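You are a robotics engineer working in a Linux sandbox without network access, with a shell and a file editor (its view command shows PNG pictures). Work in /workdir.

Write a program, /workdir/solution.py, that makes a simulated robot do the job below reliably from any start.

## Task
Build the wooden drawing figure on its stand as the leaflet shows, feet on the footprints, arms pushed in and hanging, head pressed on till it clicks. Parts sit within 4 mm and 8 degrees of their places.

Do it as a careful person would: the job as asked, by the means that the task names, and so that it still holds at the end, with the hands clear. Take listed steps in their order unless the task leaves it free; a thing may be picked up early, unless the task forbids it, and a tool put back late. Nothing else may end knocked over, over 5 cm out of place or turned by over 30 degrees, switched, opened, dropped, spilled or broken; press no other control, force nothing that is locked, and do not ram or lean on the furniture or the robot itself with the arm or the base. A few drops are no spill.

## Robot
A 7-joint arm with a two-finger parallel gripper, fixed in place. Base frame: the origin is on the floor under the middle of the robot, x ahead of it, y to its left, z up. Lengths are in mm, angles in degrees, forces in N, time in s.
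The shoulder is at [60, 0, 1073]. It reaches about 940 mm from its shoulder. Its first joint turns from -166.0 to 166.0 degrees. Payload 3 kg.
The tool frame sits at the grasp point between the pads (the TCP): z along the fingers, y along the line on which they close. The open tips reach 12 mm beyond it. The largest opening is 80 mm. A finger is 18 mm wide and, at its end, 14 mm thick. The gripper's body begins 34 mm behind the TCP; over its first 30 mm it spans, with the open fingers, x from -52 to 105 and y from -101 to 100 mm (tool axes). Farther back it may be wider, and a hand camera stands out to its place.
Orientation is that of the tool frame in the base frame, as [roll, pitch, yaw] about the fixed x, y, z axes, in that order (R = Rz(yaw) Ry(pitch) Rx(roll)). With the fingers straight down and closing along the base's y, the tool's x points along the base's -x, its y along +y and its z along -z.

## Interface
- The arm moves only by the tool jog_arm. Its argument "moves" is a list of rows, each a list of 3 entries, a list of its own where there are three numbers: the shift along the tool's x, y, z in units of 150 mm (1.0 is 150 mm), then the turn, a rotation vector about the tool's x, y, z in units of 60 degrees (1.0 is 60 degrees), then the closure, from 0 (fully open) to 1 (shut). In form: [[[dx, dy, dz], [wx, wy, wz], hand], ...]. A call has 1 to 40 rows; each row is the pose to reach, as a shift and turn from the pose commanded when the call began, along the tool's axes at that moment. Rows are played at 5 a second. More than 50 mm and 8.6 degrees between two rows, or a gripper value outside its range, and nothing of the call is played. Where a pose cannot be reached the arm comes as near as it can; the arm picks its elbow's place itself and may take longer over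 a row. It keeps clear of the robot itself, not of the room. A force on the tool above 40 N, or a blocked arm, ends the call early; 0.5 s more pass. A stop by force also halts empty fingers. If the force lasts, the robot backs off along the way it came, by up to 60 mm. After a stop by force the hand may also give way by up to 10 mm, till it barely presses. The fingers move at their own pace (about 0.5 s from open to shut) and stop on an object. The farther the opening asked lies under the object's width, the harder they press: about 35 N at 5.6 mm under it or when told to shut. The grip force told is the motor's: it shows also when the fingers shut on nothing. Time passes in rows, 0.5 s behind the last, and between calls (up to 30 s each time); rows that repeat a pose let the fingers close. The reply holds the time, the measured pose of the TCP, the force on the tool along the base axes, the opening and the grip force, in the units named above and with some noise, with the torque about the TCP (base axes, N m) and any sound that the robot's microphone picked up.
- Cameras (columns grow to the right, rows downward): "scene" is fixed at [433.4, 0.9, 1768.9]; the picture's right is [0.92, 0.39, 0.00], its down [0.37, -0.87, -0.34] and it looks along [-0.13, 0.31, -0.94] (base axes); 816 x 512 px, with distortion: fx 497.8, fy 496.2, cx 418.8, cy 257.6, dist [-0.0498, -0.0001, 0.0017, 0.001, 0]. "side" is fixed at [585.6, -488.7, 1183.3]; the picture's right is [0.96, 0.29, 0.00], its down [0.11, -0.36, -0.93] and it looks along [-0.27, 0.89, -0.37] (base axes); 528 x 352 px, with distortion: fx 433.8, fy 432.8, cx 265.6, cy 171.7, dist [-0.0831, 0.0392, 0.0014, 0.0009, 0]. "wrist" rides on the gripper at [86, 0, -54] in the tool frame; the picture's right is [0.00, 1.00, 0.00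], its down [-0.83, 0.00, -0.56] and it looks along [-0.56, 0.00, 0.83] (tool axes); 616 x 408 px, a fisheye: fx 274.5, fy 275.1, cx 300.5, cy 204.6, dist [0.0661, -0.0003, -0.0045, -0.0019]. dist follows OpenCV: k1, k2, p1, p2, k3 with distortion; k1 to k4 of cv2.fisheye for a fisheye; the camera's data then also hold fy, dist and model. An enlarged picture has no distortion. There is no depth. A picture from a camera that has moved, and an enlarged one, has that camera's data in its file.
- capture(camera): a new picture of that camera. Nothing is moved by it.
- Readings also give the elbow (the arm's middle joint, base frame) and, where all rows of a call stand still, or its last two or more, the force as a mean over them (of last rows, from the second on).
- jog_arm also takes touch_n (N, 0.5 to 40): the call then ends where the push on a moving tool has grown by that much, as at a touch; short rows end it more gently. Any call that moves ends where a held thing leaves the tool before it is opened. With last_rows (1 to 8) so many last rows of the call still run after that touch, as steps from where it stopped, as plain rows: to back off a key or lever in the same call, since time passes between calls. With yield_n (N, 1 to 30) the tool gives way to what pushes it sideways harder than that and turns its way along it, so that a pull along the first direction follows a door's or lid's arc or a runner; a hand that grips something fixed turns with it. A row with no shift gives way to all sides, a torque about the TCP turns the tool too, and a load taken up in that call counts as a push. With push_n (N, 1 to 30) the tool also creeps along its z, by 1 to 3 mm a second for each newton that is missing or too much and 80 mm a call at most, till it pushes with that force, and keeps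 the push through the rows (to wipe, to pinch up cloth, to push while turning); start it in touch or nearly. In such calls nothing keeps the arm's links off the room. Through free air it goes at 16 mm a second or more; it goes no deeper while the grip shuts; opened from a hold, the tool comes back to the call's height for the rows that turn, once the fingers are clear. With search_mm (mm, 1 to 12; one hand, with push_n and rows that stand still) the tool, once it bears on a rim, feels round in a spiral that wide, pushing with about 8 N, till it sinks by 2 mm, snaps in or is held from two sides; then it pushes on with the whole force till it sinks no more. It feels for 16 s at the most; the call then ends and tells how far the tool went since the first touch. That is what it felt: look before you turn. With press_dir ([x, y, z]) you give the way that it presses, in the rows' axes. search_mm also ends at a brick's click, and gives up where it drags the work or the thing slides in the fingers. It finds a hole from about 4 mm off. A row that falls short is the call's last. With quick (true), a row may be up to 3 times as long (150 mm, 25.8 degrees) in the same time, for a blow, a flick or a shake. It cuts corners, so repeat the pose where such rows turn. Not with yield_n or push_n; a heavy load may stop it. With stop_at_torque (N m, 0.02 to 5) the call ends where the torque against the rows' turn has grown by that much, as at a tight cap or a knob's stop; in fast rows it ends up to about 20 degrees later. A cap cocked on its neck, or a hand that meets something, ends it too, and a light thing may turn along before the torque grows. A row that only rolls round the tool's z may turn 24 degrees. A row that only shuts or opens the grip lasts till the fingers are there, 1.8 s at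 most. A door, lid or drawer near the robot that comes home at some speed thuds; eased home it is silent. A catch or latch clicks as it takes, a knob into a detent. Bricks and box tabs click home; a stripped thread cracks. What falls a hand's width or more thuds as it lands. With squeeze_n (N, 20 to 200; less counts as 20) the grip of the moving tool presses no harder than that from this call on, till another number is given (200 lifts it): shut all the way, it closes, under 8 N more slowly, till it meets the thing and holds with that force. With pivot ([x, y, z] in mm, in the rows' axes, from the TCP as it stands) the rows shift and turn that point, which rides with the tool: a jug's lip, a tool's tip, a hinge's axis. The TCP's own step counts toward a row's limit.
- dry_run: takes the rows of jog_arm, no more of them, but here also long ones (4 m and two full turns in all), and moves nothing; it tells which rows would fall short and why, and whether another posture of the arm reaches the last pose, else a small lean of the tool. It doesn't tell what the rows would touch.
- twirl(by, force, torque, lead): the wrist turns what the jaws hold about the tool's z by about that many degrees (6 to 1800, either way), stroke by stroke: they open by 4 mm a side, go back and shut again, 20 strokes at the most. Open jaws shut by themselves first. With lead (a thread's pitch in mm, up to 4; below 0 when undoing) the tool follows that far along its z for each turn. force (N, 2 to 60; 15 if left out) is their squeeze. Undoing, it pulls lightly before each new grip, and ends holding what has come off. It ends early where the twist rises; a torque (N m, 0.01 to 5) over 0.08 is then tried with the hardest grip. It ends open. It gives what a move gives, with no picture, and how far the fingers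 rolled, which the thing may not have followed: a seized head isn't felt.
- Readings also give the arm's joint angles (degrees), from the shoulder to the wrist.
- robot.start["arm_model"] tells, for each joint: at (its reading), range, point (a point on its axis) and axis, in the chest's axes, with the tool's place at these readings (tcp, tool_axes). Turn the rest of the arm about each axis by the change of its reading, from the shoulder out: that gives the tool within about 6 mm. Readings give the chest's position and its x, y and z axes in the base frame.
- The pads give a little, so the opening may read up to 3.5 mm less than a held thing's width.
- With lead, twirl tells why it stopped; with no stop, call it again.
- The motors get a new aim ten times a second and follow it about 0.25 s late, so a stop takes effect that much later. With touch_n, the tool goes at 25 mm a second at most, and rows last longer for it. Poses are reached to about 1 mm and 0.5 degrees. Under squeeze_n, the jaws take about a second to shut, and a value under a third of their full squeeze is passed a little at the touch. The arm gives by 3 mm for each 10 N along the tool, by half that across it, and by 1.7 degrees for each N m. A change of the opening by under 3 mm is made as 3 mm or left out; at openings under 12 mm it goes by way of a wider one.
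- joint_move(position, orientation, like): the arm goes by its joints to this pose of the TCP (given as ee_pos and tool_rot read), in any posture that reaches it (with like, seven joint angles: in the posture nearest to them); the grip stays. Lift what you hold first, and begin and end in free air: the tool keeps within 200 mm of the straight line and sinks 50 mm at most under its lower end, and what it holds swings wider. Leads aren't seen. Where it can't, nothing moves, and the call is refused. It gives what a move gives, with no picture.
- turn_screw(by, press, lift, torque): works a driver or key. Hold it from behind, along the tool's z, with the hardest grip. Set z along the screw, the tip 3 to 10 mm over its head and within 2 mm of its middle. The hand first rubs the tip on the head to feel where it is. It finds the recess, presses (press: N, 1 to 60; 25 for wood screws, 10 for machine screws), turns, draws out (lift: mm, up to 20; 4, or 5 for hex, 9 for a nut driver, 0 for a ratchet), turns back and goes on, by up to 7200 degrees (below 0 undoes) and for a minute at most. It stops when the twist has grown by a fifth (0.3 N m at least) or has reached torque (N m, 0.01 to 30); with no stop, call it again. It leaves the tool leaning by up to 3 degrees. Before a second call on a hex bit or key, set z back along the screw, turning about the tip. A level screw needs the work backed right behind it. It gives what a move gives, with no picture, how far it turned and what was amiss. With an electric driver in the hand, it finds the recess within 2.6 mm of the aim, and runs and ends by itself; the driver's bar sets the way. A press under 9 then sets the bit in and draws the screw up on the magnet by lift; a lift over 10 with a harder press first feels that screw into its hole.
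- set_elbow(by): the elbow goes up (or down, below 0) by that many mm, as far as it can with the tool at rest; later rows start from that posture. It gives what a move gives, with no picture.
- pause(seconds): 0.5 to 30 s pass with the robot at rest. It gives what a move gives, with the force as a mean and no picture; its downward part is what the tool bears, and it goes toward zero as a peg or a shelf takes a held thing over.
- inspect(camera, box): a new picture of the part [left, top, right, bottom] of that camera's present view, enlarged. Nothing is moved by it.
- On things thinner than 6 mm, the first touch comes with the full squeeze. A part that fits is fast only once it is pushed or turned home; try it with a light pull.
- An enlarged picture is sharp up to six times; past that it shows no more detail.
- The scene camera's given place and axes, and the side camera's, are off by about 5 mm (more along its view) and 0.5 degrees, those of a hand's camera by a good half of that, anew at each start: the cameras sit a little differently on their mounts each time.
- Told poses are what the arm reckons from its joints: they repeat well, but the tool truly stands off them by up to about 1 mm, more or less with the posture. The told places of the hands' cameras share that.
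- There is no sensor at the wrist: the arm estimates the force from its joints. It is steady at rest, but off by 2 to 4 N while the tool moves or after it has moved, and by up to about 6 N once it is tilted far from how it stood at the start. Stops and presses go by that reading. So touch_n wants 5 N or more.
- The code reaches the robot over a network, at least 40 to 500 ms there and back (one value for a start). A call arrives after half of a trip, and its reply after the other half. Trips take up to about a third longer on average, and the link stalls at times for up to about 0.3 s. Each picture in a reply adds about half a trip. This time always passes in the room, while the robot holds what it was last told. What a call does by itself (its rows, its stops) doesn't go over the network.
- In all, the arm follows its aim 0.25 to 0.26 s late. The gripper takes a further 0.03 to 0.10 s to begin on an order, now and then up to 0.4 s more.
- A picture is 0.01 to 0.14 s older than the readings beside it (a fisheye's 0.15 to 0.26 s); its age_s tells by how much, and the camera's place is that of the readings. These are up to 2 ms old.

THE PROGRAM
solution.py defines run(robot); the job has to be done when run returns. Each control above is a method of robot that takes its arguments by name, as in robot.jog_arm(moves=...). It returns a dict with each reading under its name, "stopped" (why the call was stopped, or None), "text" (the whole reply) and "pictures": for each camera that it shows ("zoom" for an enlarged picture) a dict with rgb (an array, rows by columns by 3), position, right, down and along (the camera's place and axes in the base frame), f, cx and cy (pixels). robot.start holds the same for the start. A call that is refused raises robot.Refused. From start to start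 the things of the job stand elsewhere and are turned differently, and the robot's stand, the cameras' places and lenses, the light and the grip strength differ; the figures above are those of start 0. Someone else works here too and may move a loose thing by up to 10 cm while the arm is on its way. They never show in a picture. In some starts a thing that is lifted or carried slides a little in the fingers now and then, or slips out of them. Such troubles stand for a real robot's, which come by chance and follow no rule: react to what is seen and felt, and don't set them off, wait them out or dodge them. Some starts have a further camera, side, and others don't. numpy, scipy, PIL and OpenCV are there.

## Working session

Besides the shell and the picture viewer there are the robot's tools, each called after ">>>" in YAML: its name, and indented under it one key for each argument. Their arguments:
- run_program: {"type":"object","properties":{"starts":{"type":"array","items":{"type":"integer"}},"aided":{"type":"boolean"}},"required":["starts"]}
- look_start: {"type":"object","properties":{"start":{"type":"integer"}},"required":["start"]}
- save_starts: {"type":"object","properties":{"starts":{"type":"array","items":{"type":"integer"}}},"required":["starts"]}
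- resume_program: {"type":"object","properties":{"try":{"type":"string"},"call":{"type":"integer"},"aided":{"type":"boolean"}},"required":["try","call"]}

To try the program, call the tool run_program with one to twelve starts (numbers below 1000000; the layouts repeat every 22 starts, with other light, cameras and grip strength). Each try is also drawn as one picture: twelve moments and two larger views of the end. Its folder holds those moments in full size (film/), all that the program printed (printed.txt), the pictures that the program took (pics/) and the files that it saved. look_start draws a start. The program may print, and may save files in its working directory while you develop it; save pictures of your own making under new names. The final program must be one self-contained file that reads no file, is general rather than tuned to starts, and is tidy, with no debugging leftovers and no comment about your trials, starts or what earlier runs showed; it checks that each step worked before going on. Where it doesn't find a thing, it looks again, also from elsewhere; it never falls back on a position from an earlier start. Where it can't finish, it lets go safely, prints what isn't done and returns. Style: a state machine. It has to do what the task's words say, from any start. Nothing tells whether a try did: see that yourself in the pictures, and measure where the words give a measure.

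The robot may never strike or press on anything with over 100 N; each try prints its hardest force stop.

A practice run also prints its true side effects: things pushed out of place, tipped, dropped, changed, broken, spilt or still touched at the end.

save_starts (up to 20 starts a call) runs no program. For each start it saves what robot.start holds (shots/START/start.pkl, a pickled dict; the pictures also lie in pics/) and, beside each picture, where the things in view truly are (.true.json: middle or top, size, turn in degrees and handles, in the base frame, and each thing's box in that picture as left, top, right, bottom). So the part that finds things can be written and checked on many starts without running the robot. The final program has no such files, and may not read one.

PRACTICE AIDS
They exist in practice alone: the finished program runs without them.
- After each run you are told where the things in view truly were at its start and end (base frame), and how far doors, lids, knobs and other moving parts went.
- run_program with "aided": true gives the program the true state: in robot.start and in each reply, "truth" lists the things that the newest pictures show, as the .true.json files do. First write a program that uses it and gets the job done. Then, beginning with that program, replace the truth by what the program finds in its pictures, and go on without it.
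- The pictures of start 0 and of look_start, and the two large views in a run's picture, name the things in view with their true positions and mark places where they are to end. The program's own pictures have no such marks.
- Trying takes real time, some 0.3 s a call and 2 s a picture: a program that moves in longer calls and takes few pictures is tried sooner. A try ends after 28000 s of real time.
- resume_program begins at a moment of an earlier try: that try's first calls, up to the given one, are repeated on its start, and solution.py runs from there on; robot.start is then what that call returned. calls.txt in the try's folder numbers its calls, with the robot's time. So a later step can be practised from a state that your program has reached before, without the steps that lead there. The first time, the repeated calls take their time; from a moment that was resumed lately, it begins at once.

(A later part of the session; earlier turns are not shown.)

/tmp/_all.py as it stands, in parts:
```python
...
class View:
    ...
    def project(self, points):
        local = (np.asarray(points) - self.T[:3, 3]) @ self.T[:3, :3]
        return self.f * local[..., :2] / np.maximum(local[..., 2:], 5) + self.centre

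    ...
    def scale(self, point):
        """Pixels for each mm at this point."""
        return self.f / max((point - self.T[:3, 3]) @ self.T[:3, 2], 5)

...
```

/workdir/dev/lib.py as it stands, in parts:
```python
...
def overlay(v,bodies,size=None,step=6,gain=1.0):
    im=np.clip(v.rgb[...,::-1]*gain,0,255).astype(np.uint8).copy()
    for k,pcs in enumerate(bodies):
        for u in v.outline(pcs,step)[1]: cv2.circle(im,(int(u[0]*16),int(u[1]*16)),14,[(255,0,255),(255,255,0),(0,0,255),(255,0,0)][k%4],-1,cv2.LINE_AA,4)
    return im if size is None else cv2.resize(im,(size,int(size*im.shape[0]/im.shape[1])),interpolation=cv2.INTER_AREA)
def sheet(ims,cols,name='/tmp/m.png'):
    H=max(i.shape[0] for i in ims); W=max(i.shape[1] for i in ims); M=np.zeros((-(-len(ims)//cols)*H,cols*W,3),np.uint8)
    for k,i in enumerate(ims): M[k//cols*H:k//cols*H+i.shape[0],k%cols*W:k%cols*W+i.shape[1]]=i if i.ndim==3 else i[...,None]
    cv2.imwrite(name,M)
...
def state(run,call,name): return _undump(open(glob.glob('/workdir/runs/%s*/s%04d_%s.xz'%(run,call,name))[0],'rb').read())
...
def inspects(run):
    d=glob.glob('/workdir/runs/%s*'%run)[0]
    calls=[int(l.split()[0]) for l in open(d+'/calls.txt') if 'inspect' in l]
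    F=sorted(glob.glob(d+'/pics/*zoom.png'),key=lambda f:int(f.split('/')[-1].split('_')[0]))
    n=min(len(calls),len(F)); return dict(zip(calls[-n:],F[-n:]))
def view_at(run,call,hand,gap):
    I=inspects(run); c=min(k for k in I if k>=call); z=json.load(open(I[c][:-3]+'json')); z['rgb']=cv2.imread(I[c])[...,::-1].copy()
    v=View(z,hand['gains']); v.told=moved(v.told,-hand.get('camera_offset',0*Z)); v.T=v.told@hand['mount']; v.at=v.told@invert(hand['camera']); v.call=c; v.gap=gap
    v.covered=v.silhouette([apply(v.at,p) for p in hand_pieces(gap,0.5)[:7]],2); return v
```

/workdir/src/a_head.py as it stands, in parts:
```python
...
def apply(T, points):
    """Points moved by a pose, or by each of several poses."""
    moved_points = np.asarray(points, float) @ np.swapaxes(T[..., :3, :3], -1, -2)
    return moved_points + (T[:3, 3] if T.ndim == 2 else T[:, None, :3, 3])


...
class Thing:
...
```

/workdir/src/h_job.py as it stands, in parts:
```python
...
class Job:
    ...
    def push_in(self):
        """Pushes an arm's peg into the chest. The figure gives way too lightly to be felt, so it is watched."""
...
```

```bash
cd /workdir && for s in 0 1 2; do echo "== $s"; grep -h "hover err\|press \|push \|lean \|TROUBLE \|REFUSED\|heard" runs/030_start$s/printed.txt | sed 's/ F \[.*//; s/^ *//; s/hop \[0. 0. 0.\]//' | cut -c1-150 | tr '\n' ';' | sed 's/;hover/\nhover/g'; echo; done
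```

```text
== 0
PLAN right lower leg tilt 0 cost 0.00 | z 74.5 open 21/37 tw 0 | pick lean 0 | place lean 0 from -45 cam - spin 0 | exit [ 0.  0. 50.]
hover err [-0.03, -0.07, 0.0] ;press 7 -> h -0.2;PLAN left lower leg tilt 0 cost 0.00 | z 74.5 open 21/37 tw 0 | pick lean 0 | place lean 0 from 30 cam - spin 0 | exit [ 0.  0. 50.]
hover err [-0.26, 0.54, 0.0] ;press 7 -> h 0.1;PLAN right thigh tilt 0 cost 0.00 | z 57.5 open 25/41 tw 0 | pick lean 0 | place lean 0 from 37 cam - spin 120 | exit [ 0.  0. 50.]
hover err [0.27, 0.55, -0.0] ;press 7 -> h -0.8;PLAN left thigh tilt 0 cost 0.00 | z 57.5 open 25/41 tw 0 | pick lean 0 | place lean 0 from 37 cam - spin 225 | exit [ 0.  0. 50.]
hover err [0.06, 0.2, -0.0] ;press 7 -> h 0.7;PLAN hip block tilt 0 cost 0.03 | z 52.5 open 7/23 tw 0 | pick lean 0 | place lean 0 from 37 cam - spin 180 | exit [ 0.  0. 90.]
hover err [0.26, -0.06, -0.0] ;press 7 -> h 0.1;PLAN waist ball tilt 0 cost 0.01 | z 14.5 open 34/50 tw 0 | pick lean 0 | place lean 0 from 47 cam - spin 210 | exit [ 0.  0. 50.]
hover err [-0.12, 0.02, 0.0] ;press 7 -> h -0.6;PLAN chest block tilt 0 cost 0.00 | z 49.5 open 37/53 tw 0 | pick lean 0 | place lean 0 from 37 cam - spin 180 | exit [ 0.  0. 50.]
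hover err [0.81, -0.24, -0.0] ;press 7 -> h 0.4;PLAN head tilt 77 cost 1.33 | z 37.2 open 31/47 tw 0 | pick lean 37 | place lean 40 from 75 cam down spin 75 | exit [ 0.  0. 50.]
hover err [0.23, 0.71, -0.0] ;press 7 -> h 5.0;heard snap call 553;push 24 None [-0.8, -1.2, 22.1] [385.9, 361.2, 1095.4];PLAN left arm tilt 90 cost 3.18 | z -43.0 open 16/32 tw 0 | pick lean 10 | place lean 38 from -64 cam up spin -45 | exit [  0.   0. 170.]
hover err [0.07, 0.11, -0.23] ;leanfit 0.94/187    lean 0.2;leanfit 0.79/187    lean 0.1;leanfit 0.91/128    lean 1.1;PLAN left arm tilt 7 cost 1.74 | z -40.5 open 16/32 tw 0 | pick lean 52 | place lean 50 from 7 cam down spin 0 | exit ;PLAN right arm tilt 88 cost 1.29 | z -65.0 open 14/30 tw 0 | pick lean 8 | place lean 56 from 107 cam down spin -25 | exit [ 0.  0. 50.]
hover err [-0.18, -0.29, -0.3] ;leanfit 0.86/80    lean 0.1;leanfit 0.88/73    lean 2.0;leanfit 0.76/54    lean 3.3
hover err [0.07, 0.11, -0.1] hop [ 0.8  1.3 -1.3];leanfit 0.67/82    lean -0.6;leanfit 0.41/64    lean 6.1
hover err [0.25, 0.4, 0.05] hop [-0.8 -1.3  1.3];leanfit 0.61/85    lean -1.1;leanfit 0.76/67    lean 3.7
hover err [0.12, 0.2, 0.14] hop [-0.2 -0.3 -2. ];leanfit 0.69/85    lean -1.2;leanfit 0.63/62    lean 6.6
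hover err [0.09, 0.15, -0.1] hop [0.2 0.3 2. ];leanfit 0.59/80    lean -0.1;leanfit 0.62/64    lean 5.3
hover err [-0.26, -0.41, 0.57] hop [-1.  -1.6 -0.7];leanfit 0.63/82    lean -0.1;leanfit 0.66/74    lean -0.6;leanfit 0.59/59    lean -1.1;PLAN right arm tilt 4 cost 2.74 | z -52.2 open 14/30 tw 0 | pick lean 61 | place lean 60 from 166 cam up spin 0 | exit ;
== 1
PLAN left lower leg tilt 0 cost 0.10 | z 74.4 open 21/37 tw 0 | pick lean 10 | place lean 10 from -105 cam up spin 0 | exit [ 0.  0. 50.]
hover err [-0.11, -0.53, -0.0] ;press 7 -> h -0.2;PLAN right lower leg tilt 0 cost 0.05 | z 74.4 open 21/37 tw 0 | pick lean 10 | place lean 10 from 150 cam up spin 0 | exit [ 0.  0. 50.]
hover err [0.39, 0.04, 0.0] ;press 7 -> h 1.0;PLAN right thigh tilt 0 cost 0.00 | z 57.5 open 25/41 tw 0 | pick lean 0 | place lean 0 from 122 cam - spin 0 | exit [ 0.  0. 50.]
hover err [-0.03, 0.58, 0.0] ;press 7 -> h -0.7;PLAN left thigh tilt 0 cost 0.01 | z 57.5 open 25/41 tw 0 | pick lean 0 | place lean 0 from 122 cam - spin 105 | exit [ 0.  0. 50.]
hover err [-0.02, 0.1, 0.0] ;press 7 -> h -1.5;PLAN hip block tilt 0 cost 0.00 | z 52.5 open 7/23 tw 0 | pick lean 0 | place lean 0 from 123 cam - spin 0 | exit [ 0.  0. 50.]
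hover err [-0.13, 0.04, 0.0] ;press 7 -> h -0.4;PLAN waist ball tilt 0 cost 0.01 | z 14.5 open 34/50 tw 0 | pick lean 0 | place lean 0 from 122 cam - spin 225 | exit [ 0.  0. 50.]
hover err [0.31, 0.62, 0.0] ;press 7 -> h -0.1;PLAN chest block tilt 0 cost 0.00 | z 49.5 open 37/53 tw 0 | pick lean 0 | place lean 0 from 122 cam - spin 0 | exit [ 0.  0. 50.]
hover err [-0.08, -0.46, -0.0] ;press 7 -> h 0.5;PLAN head tilt 74 cost 1.38 | z 34.0 open 31/47 tw 0 | pick lean 6 | place lean 80 from 11 cam down spin 15 | exit [ 0.  0. 50.];TROUBLE approach: something has been moved;PLAN head tilt 76 cost 2.46 | z 34.0 open 31/47 tw 0 | pick lean 4 | place lean 80 from 14 cam down spin 15 | exit [ 0.  0. 50.]
hover err [0.29, 0.29, 0.0] ;press 7 -> h 6.3;heard snap call 571;push 24 None [-1.1, -0.3, 21.2] [395.8, 491.1, 1094.9];PLAN right arm tilt 88 cost 6.89 | z -28.1 open 17/33 tw 0 | pick lean 18 | place lean 19 from 153 cam down spin -60 | exit [-28. -28.  60.]
hover err [-0.09, -0.17, -0.94] ;leanfit 0.93/116    lean -0.3;leanfit 0.71/121    lean 4.8
hover err [0.24, 0.46, -0.2] hop [0.9 1.7 0.4];leanfit 0.93/117    lean -0.4;leanfit 0.55/121    lean 6.0
hover err [0.32, 0.6, 0.62] hop [-0.9 -1.7 -0.4];leanfit 0.92/118    lean 0.1;leanfit 0.88/100    lean -0.8;leanfit 0.96/91    lean 0.8;PLAN right arm tilt 5 cost 2.72 | z -52.2 open 14/30 tw 0 | pick lean 63 | place lean 60 from 174 cam up spin 0 | exit ;PLAN right arm tilt 2 cost 2.58 | z -52.2 open 14/30 tw 0 | pick lean 62 | place lean 60 from 171 cam up spin 0 | exit ;PLAN right arm tilt 3 cost 2.63 | z -52.2 open 14/30 tw 0 | pick lean 62 | place lean 60 from 164 cam up spin 0 | exit ;PLAN left arm tilt 90 cost 3.30 | z -70.0 open 14/30 tw 0 over | pick lean 30 | place lean 46 from -83 cam up spin -75 | exit [ 0. 40. 80.];REFUSED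 joint_move it found no way there; nothing moved {'position': array([ 632.,  526., 1031.]), 'orientation': array([-177.,    2., -100.]), 'like';REFUSED joint_move it found no way there; nothing moved {'position': array([ 632.,  531., 1023.]), 'orientation': array([-178.,    2.,  -97.]), 'like';TROUBLE carry: there is no clear way to the part's place;PLAN left arm tilt 90 cost 3.77 | z -70.2 open 14/30 tw 0 over | pick lean 30 | place lean 75 from -86 cam up spin -45 | exit ;REFUSED joint_move it found no way there; nothing moved {'position': array([ 608.,  525., 1013.]), 'orientation': array([170.,   6., -90.]), 'like': a;TROUBLE carry: there is no clear way to the part's place;PLAN left arm tilt 90 cost 4.30 | z -70.2 open 14/30 tw 0 over | pick lean 30 | place lean 46 from -83 cam up spin -75 | exit ;REFUSED joint_move it found no way there; nothing moved {'position': array([ 631.,  531., 1023.]), 'orientation': array([-178.,    2.,  -98.]), 'like';REFUSED joint_move it found no way there; nothing moved {'position': array([ 631.,  531., 1023.]), 'orientation': array([-178.,    2.,  -98.]), 'like';TROUBLE carry: there is no clear way to the part's place;PLAN left arm tilt 90 cost 4.40 | z -70.2 open 14/30 tw 0 over | pick lean 30 | place lean 95 from -86 cam up spin -25 | exit ;TROUBLE carry: there is no clear way to the part's place;PLAN REST arm tilt 90 cost 3.11 | z -70.2 open 14/30 tw 0 over | pick lean 30 | place lean 30 from -0 cam up spin 0 | exit ;PLAN left arm tilt 89 cost 1.51 | z -43.0 open 16/32 tw 0 | pick lean 9 | place lean 37 from -69 cam down spin -45 | exit [  0.   0. 130.];TROUBLE carry: the part slipped out of the fingers;heard thud call 856;PLAN left arm tilt 91 cost 3.43 | z -77.0 open 14/30 tw 0 | pick lean 9 | place lean 78 from -171 cam down spin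 -75 | exit [ 0.  0. 50.];TROUBLE align: the chest block is not where it was;PLAN left arm tilt 92 cost 4.16 | z -78.3 open 14/30 tw 0 | pick lean 8 | place lean 75 from -175 cam - spin -90 | exit ;TROUBLE align: the part's seat cannot be seen;PLAN left arm tilt 92 cost 4.90 | z -77.0 open 14/30 tw 0 | pick lean 9 | place lean 78 from -170 cam down spin -75 | exit ;PLAN REST arm tilt 92 cost 2.22 | z -78.1 open 14/30 tw 0 | pick lean 11 | place lean 11 from 57 cam up spin 0 | exit ;PLAN left arm tilt 87 cost 5.08 | z -88.0 open 12/28 tw 0 | pick lean 3 | place lean 76 from 179 cam down spin -75 | exit [ 0.  0. 50.];TROUBLE align: the part's seat cannot be seen;
== 2
PLAN left lower leg tilt 0 cost 0.00 | z 74.5 open 21/37 tw 0 | pick lean 0 | place lean 0 from 37 cam - spin 0 | exit [ 0.  0. 50.]
hover err [-0.1, -0.09, -0.0] ;press 7 -> h 0.2;PLAN right lower leg tilt 0 cost 0.00 | z 74.5 open 21/37 tw 0 | pick lean 0 | place lean 0 from 59 cam - spin 0 | exit [ 0.  0. 50.]
hover err [2.57, 1.62, 0.0] ;press 7 -> h 21.3
hover err [0.21, 0.28, 0.0] hop [-0.8 -1.8 -0. ];press 7 -> h 21.1
hover err [0.08, -0.05, -0.0] hop [0.8 1.8 0. ];press 7 -> h 20.9
hover err [-0.49, 0.04, 0.0] hop [ 1.2 -1.6 -0. ];press 7 -> h 21.3
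hover err [-0.48, 0.44, 0.0] hop [-1.2  1.6  0. ];press 7 -> h 21.2
hover err [-0.32, -0.21, -0.0] hop [ 2.   0.2 -0. ];press 7 -> h 21.2
hover err [0.45, -0.64, -0.0] hop [-2.  -0.2  0. ];press 7 -> h 20.9;TROUBLE set_on: the right lower leg missed its peg;PLAN right lower leg tilt 0 cost 1.00 | z 95.8 open 21/37 tw 0 | pick lean 3 | place lean 3 from -6 cam down spin 0 | exit 
hover err [0.7, 0.08, -0.0] ;press 7 -> h -0.3;PLAN right thigh tilt 0 cost 0.00 | z 57.5 open 25/41 tw 0 | pick lean 0 | place lean 0 from 38 cam - spin 30 | exit [ 0.  0. 50.]
hover err [-0.34, -0.78, -0.0] ;press 7 -> h 1.2;PLAN left thigh tilt 0 cost 0.00 | z 57.5 open 25/41 tw 0 | pick lean 0 | place lean 0 from 38 cam - spin 90 | exit [ 0.  0. 50.]
hover err [0.2, 0.1, 0.0] ;press 7 -> h -0.1;PLAN hip block tilt 0 cost 0.00 | z 52.5 open 7/23 tw 0 | pick lean 0 | place lean 0 from 43 cam - spin 0 | exit [ 0.  0. 50.]
hover err [-0.09, -0.25, -0.0] ;press 7 -> h 0.2;PLAN waist ball tilt 19 cost 0.06 | z 14.4 open 34/50 tw 0 | pick lean 9 | place lean 10 from 1 cam down spin 330 | exit [ 0.  0. 50.];TROUBLE approach: the waist ball is not where it was;PLAN waist ball tilt 0 cost 0.01 | z 14.5 open 34/50 tw 0 | pick lean 0 | place lean 0 from 42 cam - spin 210 | exit [ 0.  0. 50.]
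hover err [-0.53, -0.26, -0.0] ;press 7 -> h -0.2;PLAN chest block tilt 0 cost 0.17 | z 49.4 open 37/53 tw 0 | pick lean 10 | place lean 10 from 180 cam up spin 180 | exit [ 0.  0. 50.]
hover err [0.29, 0.2, 0.0] ;press 7 -> h -0.9;PLAN head tilt 72 cost 1.27 | z 34.9 open 31/47 tw 0 | pick lean 2 | place lean 70 from 136 cam down spin 135 | exit [ 0.  0. 50.]
hover err [0.25, 0.42, 0.0] ;press 7 -> h 4.3;heard snap call 649;push 24 None [-1.3, -1.2, 23.6] [482.7, 147.6, 1095.1];PLAN right arm tilt 90 cost 21.42 | z -43.0 open 16/32 tw 0 | pick lean 10 | place lean 61 from 133 cam down spin -25 | exit [ 0.  0. 50.]
hover err [-0.08, 0.03, -0.24] ;leanfit 0.84/98    lean 0.1;leanfit 0.91/80    lean 1.2;leanfit 0.88/89    lean -0.2;PLAN right arm tilt 5 cost 2.09 | z -40.5 open 16/32 tw 0 | pick lean 50 | place lean 50 from 156 cam down spin 0 | exit ;PLAN REST arm tilt 89 cost 4.71 | z -102.7 open 11/33 tw 15 | pick lean 21 | place lean 21 from 54 cam down spin 0 | exit [-40.   0. 170.];PLAN left arm tilt 88 cost 1.94 | z -65.0 open 14/30 tw 0 | pick lean 8 | place lean 38 from -62 cam down spin -45 | exit [ 0.  0. 50.];TROUBLE carry: there is no clear way to the part's place;PLAN left arm tilt 88 cost 2.48 | z -65.0 open 14/30 tw 0 | pick lean 8 | place lean 20 from 29 cam up spin -90 | exit 
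hover err [-0.66, 0.28, 0.05] ;leanfit 0.97/35    lean 0.3;leanfit 0.79/19    lean -0.3;leanfit 0.92/12  TROUBLE push_in: the figure cannot be watched from here;PLAN left arm tilt 88 cost 2.96 | z -65.5 open 14/30 tw 0 | pick lean 7 | place lean 39 from -63 cam down spin -45 | exit ;REFUSED joint_move it found no way there; nothing moved {'position': array([ 497.,   97., 1236.]), 'orientation': array([105.,  -0.,  89.]), 'like': a;REFUSED joint_move it found no way there; nothing moved {'position': array([ 498.,   96., 1234.]), 'orientation': array([105.,  -0.,  89.]), 'like': a;TROUBLE carry: there is no clear way to the part's place;PLAN left arm tilt 88 cost 3.49 | z -65.5 open 14/30 tw 0 | pick lean 7 | place lean 20 from 26 cam up spin -90 | exit 
hover err [-0.02, 0.01, 0.06] ;leanfit 0.81/36    lean 0.5;leanfit 0.55/22    lean 6.5
hover err [-0.19, 0.08, -0.3] hop [-1.7  0.7  0.9];leanfit 0.72/36    lean 0.5;leanfit 0.45/22    lean 5.6
hover err [0.0, -0.0, -0.35] hop [ 1.7 -0.7 -0.9];leanfit 0.77/39    lean 0.1;leanfit 0.62/21    lean 6.1
hover err [-0.41, 0.18, -0.06] hop [-1.5  0.6 -1.1];leanfit 0.63/35    lean 0.9;leanfit 0.29/24  TROUBLE push_in: the figure cannot be watched from here;PLAN REST arm tilt 88 cost 2.39 | z -66.4 open 14/30 tw 0 | pick lean 5 | place lean 5 from 79 cam up spin 0 | exit ;REFUSED joint_move it found no way there; nothing moved {'position': array([ 359.,  -25., 1125.]), 'orientation': array([176.,   7., 140.]), 'like': a;PLAN left arm tilt 88 cost 2.79 | z -44.0 open 16/32 tw 0 | pick lean 2 | place lean 19 from -0 cam - spin -90 | exit [ 0.  0. 50.]
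hover err [0.17, -0.07, -0.31] ;leanfit 0.70/81    lean 0.6;leanfit 0.76/83    lean 0.1;leanfit 0.90/80    lean -0.1;PLAN left arm tilt 5 cost 2.03 | z -40.5 open 16/32 tw 0 | pick lean 54 | place lean 50 from 13 cam down spin 0 | exit ;
```

```bash
cd /workdir/dev && ls ../runs/030_start*/s*push_in.xz | tr '\n' ' '; cat > s7.py <<'EOF'
from lib import *
import os
def held_view(f):
    run=f.split('/')[-2]; c=int(os.path.basename(f)[1:5]); d=state(run,c,'push_in'); I=inspects(run); h=d['hand']
    calls=[k for k in I if k<=c]; v=view_at(run,calls[-1],h,h['gap']); return d,v,run,calls
if __name__=='__main__':
    ims=[]
    for f in sorted(glob.glob('../runs/030_start*/s*push_in.xz')):
        d,v,run,calls=held_view(f); part=Thing('arm',v.at@d['hand']['load'].T)
        im=overlay(v,[part.pieces],None,5,1.8); e=cv2.morphologyEx(v.covered.astype(np.uint8),cv2.MORPH_GRADIENT,np.ones((2,2),np.uint8))>0; im[e]=(0,255,0)
        u=v.project(apply(part.T,[8,0,-5])); r=int(38*v.scale(part.T[:3,3])); crop=cv2.getRectSubPix(im,(2*r,2*r),tuple(map(float,u)))
        ims.append(cv2.resize(crop,(390,390),interpolation=cv2.INTER_CUBIC)); print(f[8:],'scale %.1f'%v.scale(part.T[:3,3]),'ball in tool',d['hand']['load'].T[:3,3])
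    sheet(ims,4)
EOF
python s7.py
```

```text
../runs/030_start0/s0610_push_in.xz ../runs/030_start0/s0731_push_in.xz ../runs/030_start1/s0623_push_in.xz ../runs/030_start2/s0702_push_in.xz ../runs/030_start2/s0878_push_in.xz ../runs/030_start2/s0930_push_in.xz ../runs/030_start2/s1039_push_in.xz 030_start0/s0610_push_in.xz scale 9.6 ball in tool [43.31  0.23 -0.89]
030_start0/s0731_push_in.xz scale 3.1 ball in tool [-64.41  -0.57  -4.03]
030_start1/s0623_push_in.xz scale 2.8 ball in tool [-28.89  -0.03  -3.59]
030_start2/s0702_push_in.xz scale 2.8 ball in tool [-44.87  -0.43  -4.09]
030_start2/s0878_push_in.xz scale 3.4 ball in tool [-65.46  -0.14  -5.11]
030_start2/s0930_push_in.xz scale 3.4 ball in tool [-66.39   0.03  -4.26]
030_start2/s1039_push_in.xz scale 9.5 ball in tool [43.77 -0.53  5.88]
```

View /tmp/m.png

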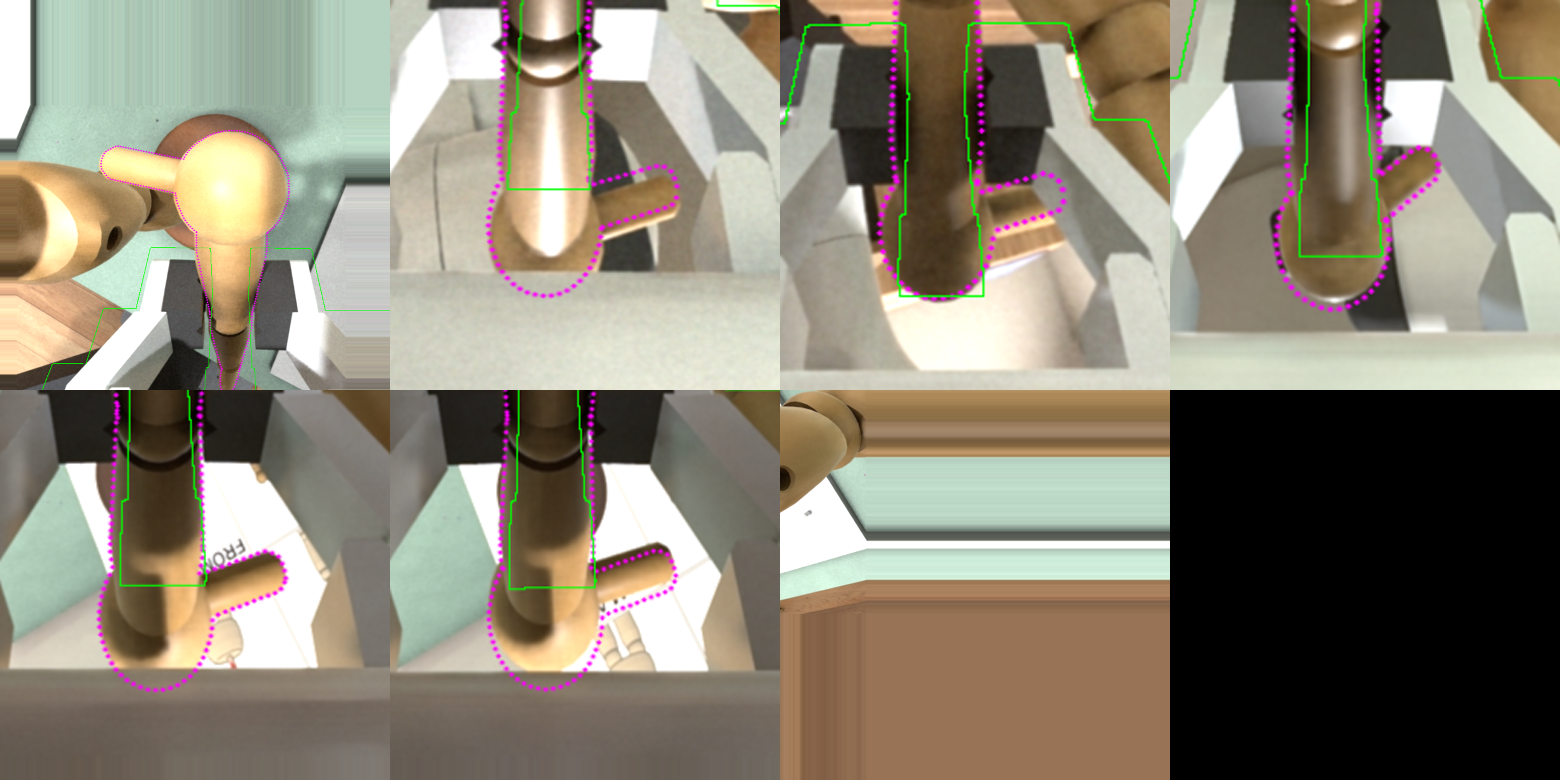

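```bash
cd /workdir; ls; wc -l src/*.py; cat src/a_head.py src/b_chain.py
```

```text
dev
pics
runs
shots
solution.py
src
start0
   284 src/a_head.py
    71 src/b_chain.py
   253 src/c_vision.py
   247 src/d_find.py
   168 src/e_room.py
    77 src/e_tell.py
   195 src/f_hand.py
   260 src/g_plan.py
   531 src/h_job.py
  2086 total
"""Builds the wooden drawing figure on its stand.

Things are found and measured by matching their known outlines to pictures of the hand camera. A state machine
then takes the parts in the leaflet's order: look, grip, measure the part in the hand, put it on, check it.
Lengths are in mm, angles in degrees, forces in N. A pose is a 4 x 4 matrix, in the base frame unless named otherwise.
"""
import copy
import math
from collections import Counter
from dataclasses import dataclass, replace

import cv2
import numpy as np
from scipy import ndimage
from scipy.spatial import ConvexHull, cKDTree
from scipy.spatial.transform import Rotation

X, Y, Z = np.eye(3)


# ---------------------------------------------------------------------------------------------------- geometry

def unit(v):
    return np.asarray(v, float) / np.linalg.norm(v)


def heading(azimuth):
    return np.array([math.cos(math.radians(azimuth)), math.sin(math.radians(azimuth)), 0.0])


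def azimuth_of(v):
    return math.degrees(math.atan2(v[1], v[0]))


def angle_between(a, b):
    return math.degrees(math.acos(np.clip(unit(a) @ unit(b), -1, 1)))


def pose(p=(0, 0, 0), R=np.eye(3)):
    T = np.eye(4)
    T[:3, :3], T[:3, 3] = R, p
    return T


def shift(x=0.0, y=0.0, z=0.0):
    return pose((x, y, z))


def moved(T, by):
    return pose(by) @ T


def turn(axis, degrees, about=(0, 0, 0)):
    R = Rotation.from_rotvec(np.multiply(axis, degrees), degrees=True).as_matrix()
    return pose(about - R @ about, R)


def axes(z, x):
    """The rotation with this z axis whose x axis is nearest to x."""
    z = unit(z)
    x = unit(x - z * (x @ z))
    return np.column_stack([x, np.cross(z, x), z])


def apply(T, points):
    """Points moved by a pose, or by each of several poses."""
    moved_points = np.asarray(points, float) @ np.swapaxes(T[..., :3, :3], -1, -2)
    return moved_points + (T[:3, 3] if T.ndim == 2 else T[:, None, :3, 3])


def invert(T):
    return pose(-T[:3, :3].T @ T[:3, 3], T[:3, :3].T)


def rotation_vector(R):
    return Rotation.from_matrix(R).as_rotvec(degrees=True)


def backed(tools, distance):
    return tools @ shift(z=-distance)


def line(start, end, step=8):
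    """The poses on a straight way, with the end's attitude."""
    way = (start - end)[:3, 3]
    return np.array([moved(end, way * share) for share in np.linspace(1, 0, int(np.linalg.norm(way) / step) + 2)])


def ring(axis, radius, count):
    """Shifts all round, square to an axis."""
    return [axes(axis, unit((1, 2, 3))) @ heading(360 * i / count) * radius for i in range(count)]


def grid(*ticks):
    return np.stack(np.meshgrid(*ticks, indexing="ij"), -1).reshape(-1, len(ticks))


def box(low, high):
    return grid(*zip(low, high)).astype(float)


def lathe(*rings, at=(0, 0, 0)):
    """Points of a convex turned body; a ring is (z, radius) or (z, half width along x, half width along y)."""
    a = np.linspace(0, 2 * np.pi, 40, endpoint=False)
    return np.vstack([np.column_stack([r[1] * np.cos(a), r[-1] * np.sin(a), np.full(len(a), r[0])])
                      for r in rings]) + at


def peg(root, tip):
    return lathe((root, 3.5), (tip - 1.7, 3.5), (tip, 2.35))


class Shape:
    """A body made of convex pieces, in its own frame."""

    def __init__(self, *pieces, cell=3.0):
        self.pieces = pieces
        self.corners = np.vstack(pieces)
        self.low, self.high = self.corners.min(0), self.corners.max(0)
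        self.middle = (self.low + self.high) / 2
        self.radius = np.linalg.norm(self.corners - self.middle, axis=1).max()
        self.faces = [ConvexHull(p, qhull_options="QJ").equations for p in pieces]
        cells = grid(*[np.arange(m - cell * n, m + cell * n + 1, cell)
                       for m, n in zip(self.middle, np.ceil((self.high - self.middle) / cell) + 3)])
        depth, normal = self.distance(cells)
        self.inside = cells[depth < 0]
        self.around = cells[(depth > 1.5 * cell) & (depth < 3 * cell)]
        near = np.abs(depth) < cell * 0.6
        self.skin = cells[near] - depth[near, None] * normal[near]

    def distance(self, points):
        """How far points lie outside the body (about), and the outward direction there."""
        depth, normal = np.full(len(points), np.inf), np.zeros((len(points), 3))
        for faces in self.faces:
            gaps = points @ faces[:, :3].T + faces[:, 3]
            face, gap = gaps.argmax(1), gaps.max(1)
            nearer = gap < depth
            depth[nearer], normal[nearer] = gap[nearer], faces[face[nearer], :3]
        return depth, normal


@dataclass(eq=False)
class Thing:
    kind: str
    T: np.ndarray

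    @property
    def shape(self):
        return SHAPES[self.kind]

    @property
    def middle(self):
        return apply(self.T, self.shape.middle)

    @property
    def corners(self):
        return apply(self.T, self.shape.corners)

    @property
    def pieces(self):
        return [apply(self.T, p) for p in self.shape.pieces]

    @property
    def skin(self):
        return apply(self.T, self.shape.skin)


# ---------------------------------------------------------------------------------------------------- the kit
# A part's frame: the origin in the mouth of its hole, z up as built, toes towards -y. An arm's origin is in its
# shoulder ball, with the peg along x. The stand's origin is on its top, between the pins.

HALF_FOOT = np.array([[7.9, 10.6, 0], [10.1, -19.1, 0], [5.2, -34.6, 0], [6.5, 10.7, 11], [8.6, -6.4, 10.2],
                      [9.4, -20.8, 6.9], [5.5, -34.5, 4.9]])
SHAPES = {
    "lower leg": Shape(np.vstack([HALF_FOOT, HALF_FOOT * [-1, 1, 1]]),
                       lathe((10.5, 5), (13.1, 7.1), (16.7, 8), (19.1, 7.5), (21.2, 6.5)),
                       lathe((21.2, 6.7), (40, 8.85), (59.5, 10.5), (71, 9.3)),
                       lathe((70.5, 7.6), (72.4, 8.7), (77.8, 9.45), (81.2, 8.95), (83.9, 7.1)), peg(83.9, 100)),
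    "thigh": Shape(lathe((0, 9.3), (20, 11.2), (44.7, 12.5), (56.7, 10.5)),
                   lathe((56.7, 8.4), (60.3, 10.1), (63.6, 10.45), (67.7, 9.55), (70.8, 7.2)), peg(70.8, 84.9)),
    "hip block": Shape(lathe((0, 26.5), (3, 28.95), (11.1, 29.4), (24.1, 26.85), (31.6, 23.15), (33.8, 20.2))
                       * [1, 0.62, 1], peg(33.8, 70)),
    "waist ball": Shape(lathe((0, 14.65), (5, 16.55), (9, 17), (13, 16.55), (18, 14.55))),
    "chest block": Shape(lathe((0, 20.7), (19, 27), (40.2, 30.9), (53.5, 30.6), (58.6, 26), (62.8, 6.4))
                         * [1, 0.6, 1], peg(62, 73.8)),
    "head": Shape(lathe((0, 7.52), (11, 7.52)),
                  lathe((11, 7.55), (15, 11), (23.8, 14.15), (34, 15.5), (43, 14.3), (49.6, 10.45), (52.6, 4.8))),
    "arm": Shape(lathe(*[(11 * math.sin(a), 11 * math.cos(a)) for a in np.linspace(-1.4, 1.4, 11)]),
                 peg(8, 27)[:, [2, 0, 1]],
                 lathe((-8, 7.4), (-21.6, 8.3), (-56, 6.5)), lathe((-56, 6.4), (-67, 6.7), (-80, 6), (-108, 4.1)),
                 lathe((-108, 3, 4.5), (-117.3, 3.7, 8.7), (-128, 2.9, 6.4), (-132, 0.9, 2.2))),
    "stand": Shape(lathe((-22, 72), (0, 72)), *[lathe((0, 3), (20, 3), at=(x, 0, 0)) for x in (-17, 17)], cell=5),
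    "board": Shape(box((-130, -150, -9), (130, 150, 0)), cell=8),
    "hanger": Shape(box((-12, -12, 0), (12, 12, 128)), box((-30.5, -12, 128), (30.5, 12, 152)), cell=4),
    "leaflet": Shape(np.vstack([box((-210, 0, 0), (210, 4, 0)), box((-210, 189, 265), (210, 193, 265))]), cell=12),
}
FOOTPRINTS = [lathe((0, 12.1, 26.1), at=(x, -12, 0)) for x in (-17, 17)]
ROUND = ("thigh", "waist ball", "head")
# The ways a part can rest: what points up then, and the step in degrees at which its heading is tried.
RESTING = {
    "lower leg": [(Z, 15), ((1, 0.15, 0), 12), ((-1, 0.15, 0), 12), (-Y, 12)],
    "thigh": [(Z, 360), ((1, 0, -0.03), 12)],
    "hip block": [(Z, 15), (Y, 15)],
    "waist ball": [(Z, 360), ((0.5, 0, 0.87), 45), (X, 30)],
    "chest block": [(Z, 15), ((0, 1, 0.1), 15)],
    "head": [((0.97, 0, 0.22), 15), (Z, 360)],
    "arm": [((-0.25, 0.97, 0), 8), ((-0.25, -0.97, 0), 8), (X, 8)],
}
BOARD_PINS = np.vstack([lathe((3, 3), (9, 3), at=(x, y, 0))[::10]
                        for x, y in ((-3, 14), (75, 23), (-8, -86), (71, -81))])


@dataclass
class Site:
    """Where a part may be gripped: a height on its axis and its width there. The jaws may have any heading round the
    axis unless `spins` are given (at 0 they close along y), and are square to it unless `skew` says otherwise."""
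    height: float
    width: float
    cost: float = 0
    spins: tuple = ()
    skew: float = 0


GRIP_SITES = {
    "lower leg": [Site(69, 21), Site(56, 21.5, 0.1), Site(42, 19.5, 0.5), Site(93, 7, 1.5)],
    "thigh": [Site(52, 25), Site(43, 25.5), Site(28, 24.5, 0.4), Site(79, 7, 1.5)],
    "hip block": [Site(47, 7), Site(58, 7, 0.3), Site(16, 37, 0.4, (0, 180)), Site(14, 59, 1, (90, 270))],
    "waist ball": [Site(9, 34)],
    "chest block": [Site(44, 37, 0, (0, 180)), Site(32, 37, 0.5, (0, 180)), Site(44, 62, 0.6, (90, 270)),
                    Site(69, 7, 2)],
    "head": [Site(33, 31), *[Site(32, 35, 1, skew=a) for a in (-25, 25)],
             *[Site(31, 41, 2, skew=a) for a in (-45, 45)], Site(26.3, 54, 4, skew=90)],
    "arm": [Site(-30, 17, 0.3), Site(-44, 16), Site(-55, 14.5), Site(-66, 13.5), Site(-76, 13.5, 0.15),
            Site(-88, 12.5, 0.5), Site(-100, 11, 1.2)],
}


@dataclass(eq=False)
class Slot:
    """A place in the figure: its pose on the stand, the slots whose pegs or holes take it, and the way in."""
    name: str
    kind: str
    T: np.ndarray
    carriers: tuple
    travel: float

    @property
    def axis(self):
        """The direction in which the part comes off, in its own frame."""
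        return -X if self.kind == "arm" else Z

    @property
    def joint(self):
        """The point of the part that meets its carrier first: its peg's tip or its hole's mouth."""
        return 27 * X if self.kind == "arm" else 0 * Z


SIDES = {"right": -1, "left": 1}
STEPS = [
    [Slot(f"{side} lower leg", "lower leg", shift(17 * s), (), 20) for side, s in SIDES.items()],
    [Slot(f"{side} thigh", "thigh", shift(17 * s, 0, 84), (f"{side} lower leg",), 16) for side, s in SIDES.items()],
    [Slot("hip block", "hip block", shift(z=155), ("right thigh", "left thigh"), 14)],
    [Slot("waist ball", "waist ball", shift(z=189), ("hip block",), 36)],
    [Slot("chest block", "chest block", shift(z=207), ("hip block",), 18)],
    [Slot("head", "head", shift(z=269), ("chest block",), 12)],
    [Slot(f"{side} arm", "arm", shift(42 * s, 0, 252.9) @ turn(Z, 90 + 90 * s), ("chest block",), 16)
     for side, s in SIDES.items()],
]
SLOTS = {slot.name: slot for step in STEPS for slot in step}
TRUNK = ("hip block", "waist ball", "chest block", "head")

NOMINAL_TABLE_HEIGHT = 741
TALLEST_THING = 280
TRANSIT_MARGIN = 18
RELEASE_PLAY = 8
LAST_LOOK = 45
BACK_OFF = 75
EMPTY_GAP = 2
FINGER_REACH = 11.5
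CAMERA_PLACE = (86, 0, -54)
START_HEIGHT = 1150
GOOD_SUPPORT = 0.6
LEAST_SUPPORT = 0.35
MOST_SETBACKS = 10


# ---------------------------------------------------------------------------------------------------- kinematics

class Chain:
    """The arm's joints: where the links are, and which angles give a pose."""

    def __init__(self, start):
        model = start["arm_model"]
        chest = np.array(start["chest position"], float)
        self.at = np.array(model["at"], float)
        self.low, self.high = np.array(model["range"], float).T
        self.point = np.array(model["point"], float) + chest
        self.axis = np.array([unit(axis) for axis in model["axis"]])
        self.cross = np.array([np.cross(np.eye(3), axis) for axis in self.axis])
        self.tool = pose(model["tcp"] + chest, Rotation.from_matrix(np.transpose(model["tool_axes"])).as_matrix())

    def forward(self, q):
        """Tool poses, and each joint's point and axis, for rows of angles."""
        change = np.radians(np.atleast_2d(q) - self.at)
        R, t = np.tile(np.eye(3), (len(change), 1, 1)), np.zeros((len(change), 3))
        points, directions = [], []
        for j, K in enumerate(self.cross):
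            points.append(R @ self.point[j] + t)
            directions.append(R @ self.axis[j])
            sin, cos = np.sin(change[:, j, None, None]), np.cos(change[:, j, None, None])
            R = R @ (np.eye(3) + sin * K + (1 - cos) * (K @ K))
            t = points[-1] - R @ self.point[j]
        T = np.tile(np.eye(4), (len(change), 1, 1))
        T[:, :3, :3], T[:, :3, 3] = R, t
        return T @ self.tool, np.stack(points, 1), np.stack(directions, 1)

    def strain(self, q):
        """How far a posture is from an easy one, with the elbow up and not far back, and no joint near its end."""
        room = np.minimum(q - self.low, self.high - q)
        elbow_back = -np.sin(np.radians(q[..., 1])) * np.cos(np.radians(q[..., 0]))
        return (np.sum((np.clip(25 - room, 0, None) / 15) ** 2, -1) + (np.clip(elbow_back - 0.5, 0, None) / 0.1) ** 2
                + (q[..., 2] / 70) ** 2 + (q[..., 4] / 130) ** 2)

    def solve(self, goals, seeds, ease=True, steps=45):
        """Angles for each goal from each seed, and whether they reach it."""
        q = np.array(seeds, float)
        goals = np.broadcast_to(goals, (len(q), 4, 4))
        for step in range(steps + 1):
            T, points, directions = self.forward(q)
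            miss = np.hstack([(goals[:, :3, 3] - T[:, :3, 3]) / 300,
                              Rotation.from_matrix(goals[:, :3, :3] @ T[:, :3, :3].transpose(0, 2, 1)).as_rotvec()])
            size = np.linalg.norm(miss, axis=1)
            if step == steps:
                return q, size < 0.002
            Jt = np.concatenate([np.cross(directions, T[:, None, :3, 3] - points) / 300, directions], 2)
            J = Jt.transpose(0, 2, 1)
            inverse = Jt @ np.linalg.inv(J @ Jt + 0.002 * np.eye(6))
            move = np.degrees(inverse @ (miss * np.minimum(1, 0.5 / (size + 1e-9))[:, None])[..., None])[..., 0]
            if ease and step < steps - 8:
                slope = self.strain(q[:, None] + np.eye(7)) - self.strain(q[:, None] - np.eye(7))
                move -= ((np.eye(7) - inverse @ J) @ np.clip(120 * slope, -8, 8)[..., None])[..., 0]
            q = np.clip(q + move, self.low + 2, self.high - 2)

    def postures(self, goals, dislike):
        """The best posture for each goal, by its strain and by `dislike`, and its strain (infinite where none)."""
        goals = np.reshape(goals, (-1, 4, 4))
        wrist = goals[:, :3, 3] - 210 * goals[:, :3, 2] - self.point[0]
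        seeds = np.array([[0, 10, 0, 120, roll, bend, last] for roll, bend in ((0, 50), (80, 60), (-80, 60))
                          for last in (-150, -45, 60)], float)
        q = np.tile(seeds, (len(goals), 1, 1))
        q[:, :, 0] = np.degrees(np.arctan2(wrist[:, 1], wrist[:, 0]))[:, None]
        q, good = self.solve(np.repeat(goals, len(seeds), 0), q.reshape(-1, 7))
        cost = np.where(good, self.strain(q), np.inf).reshape(len(goals), -1)
        best, rows = (cost + dislike(q).reshape(cost.shape)).argmin(1), np.arange(len(goals))
        return q.reshape(len(goals), -1, 7)[rows, best], cost[rows, best]
```

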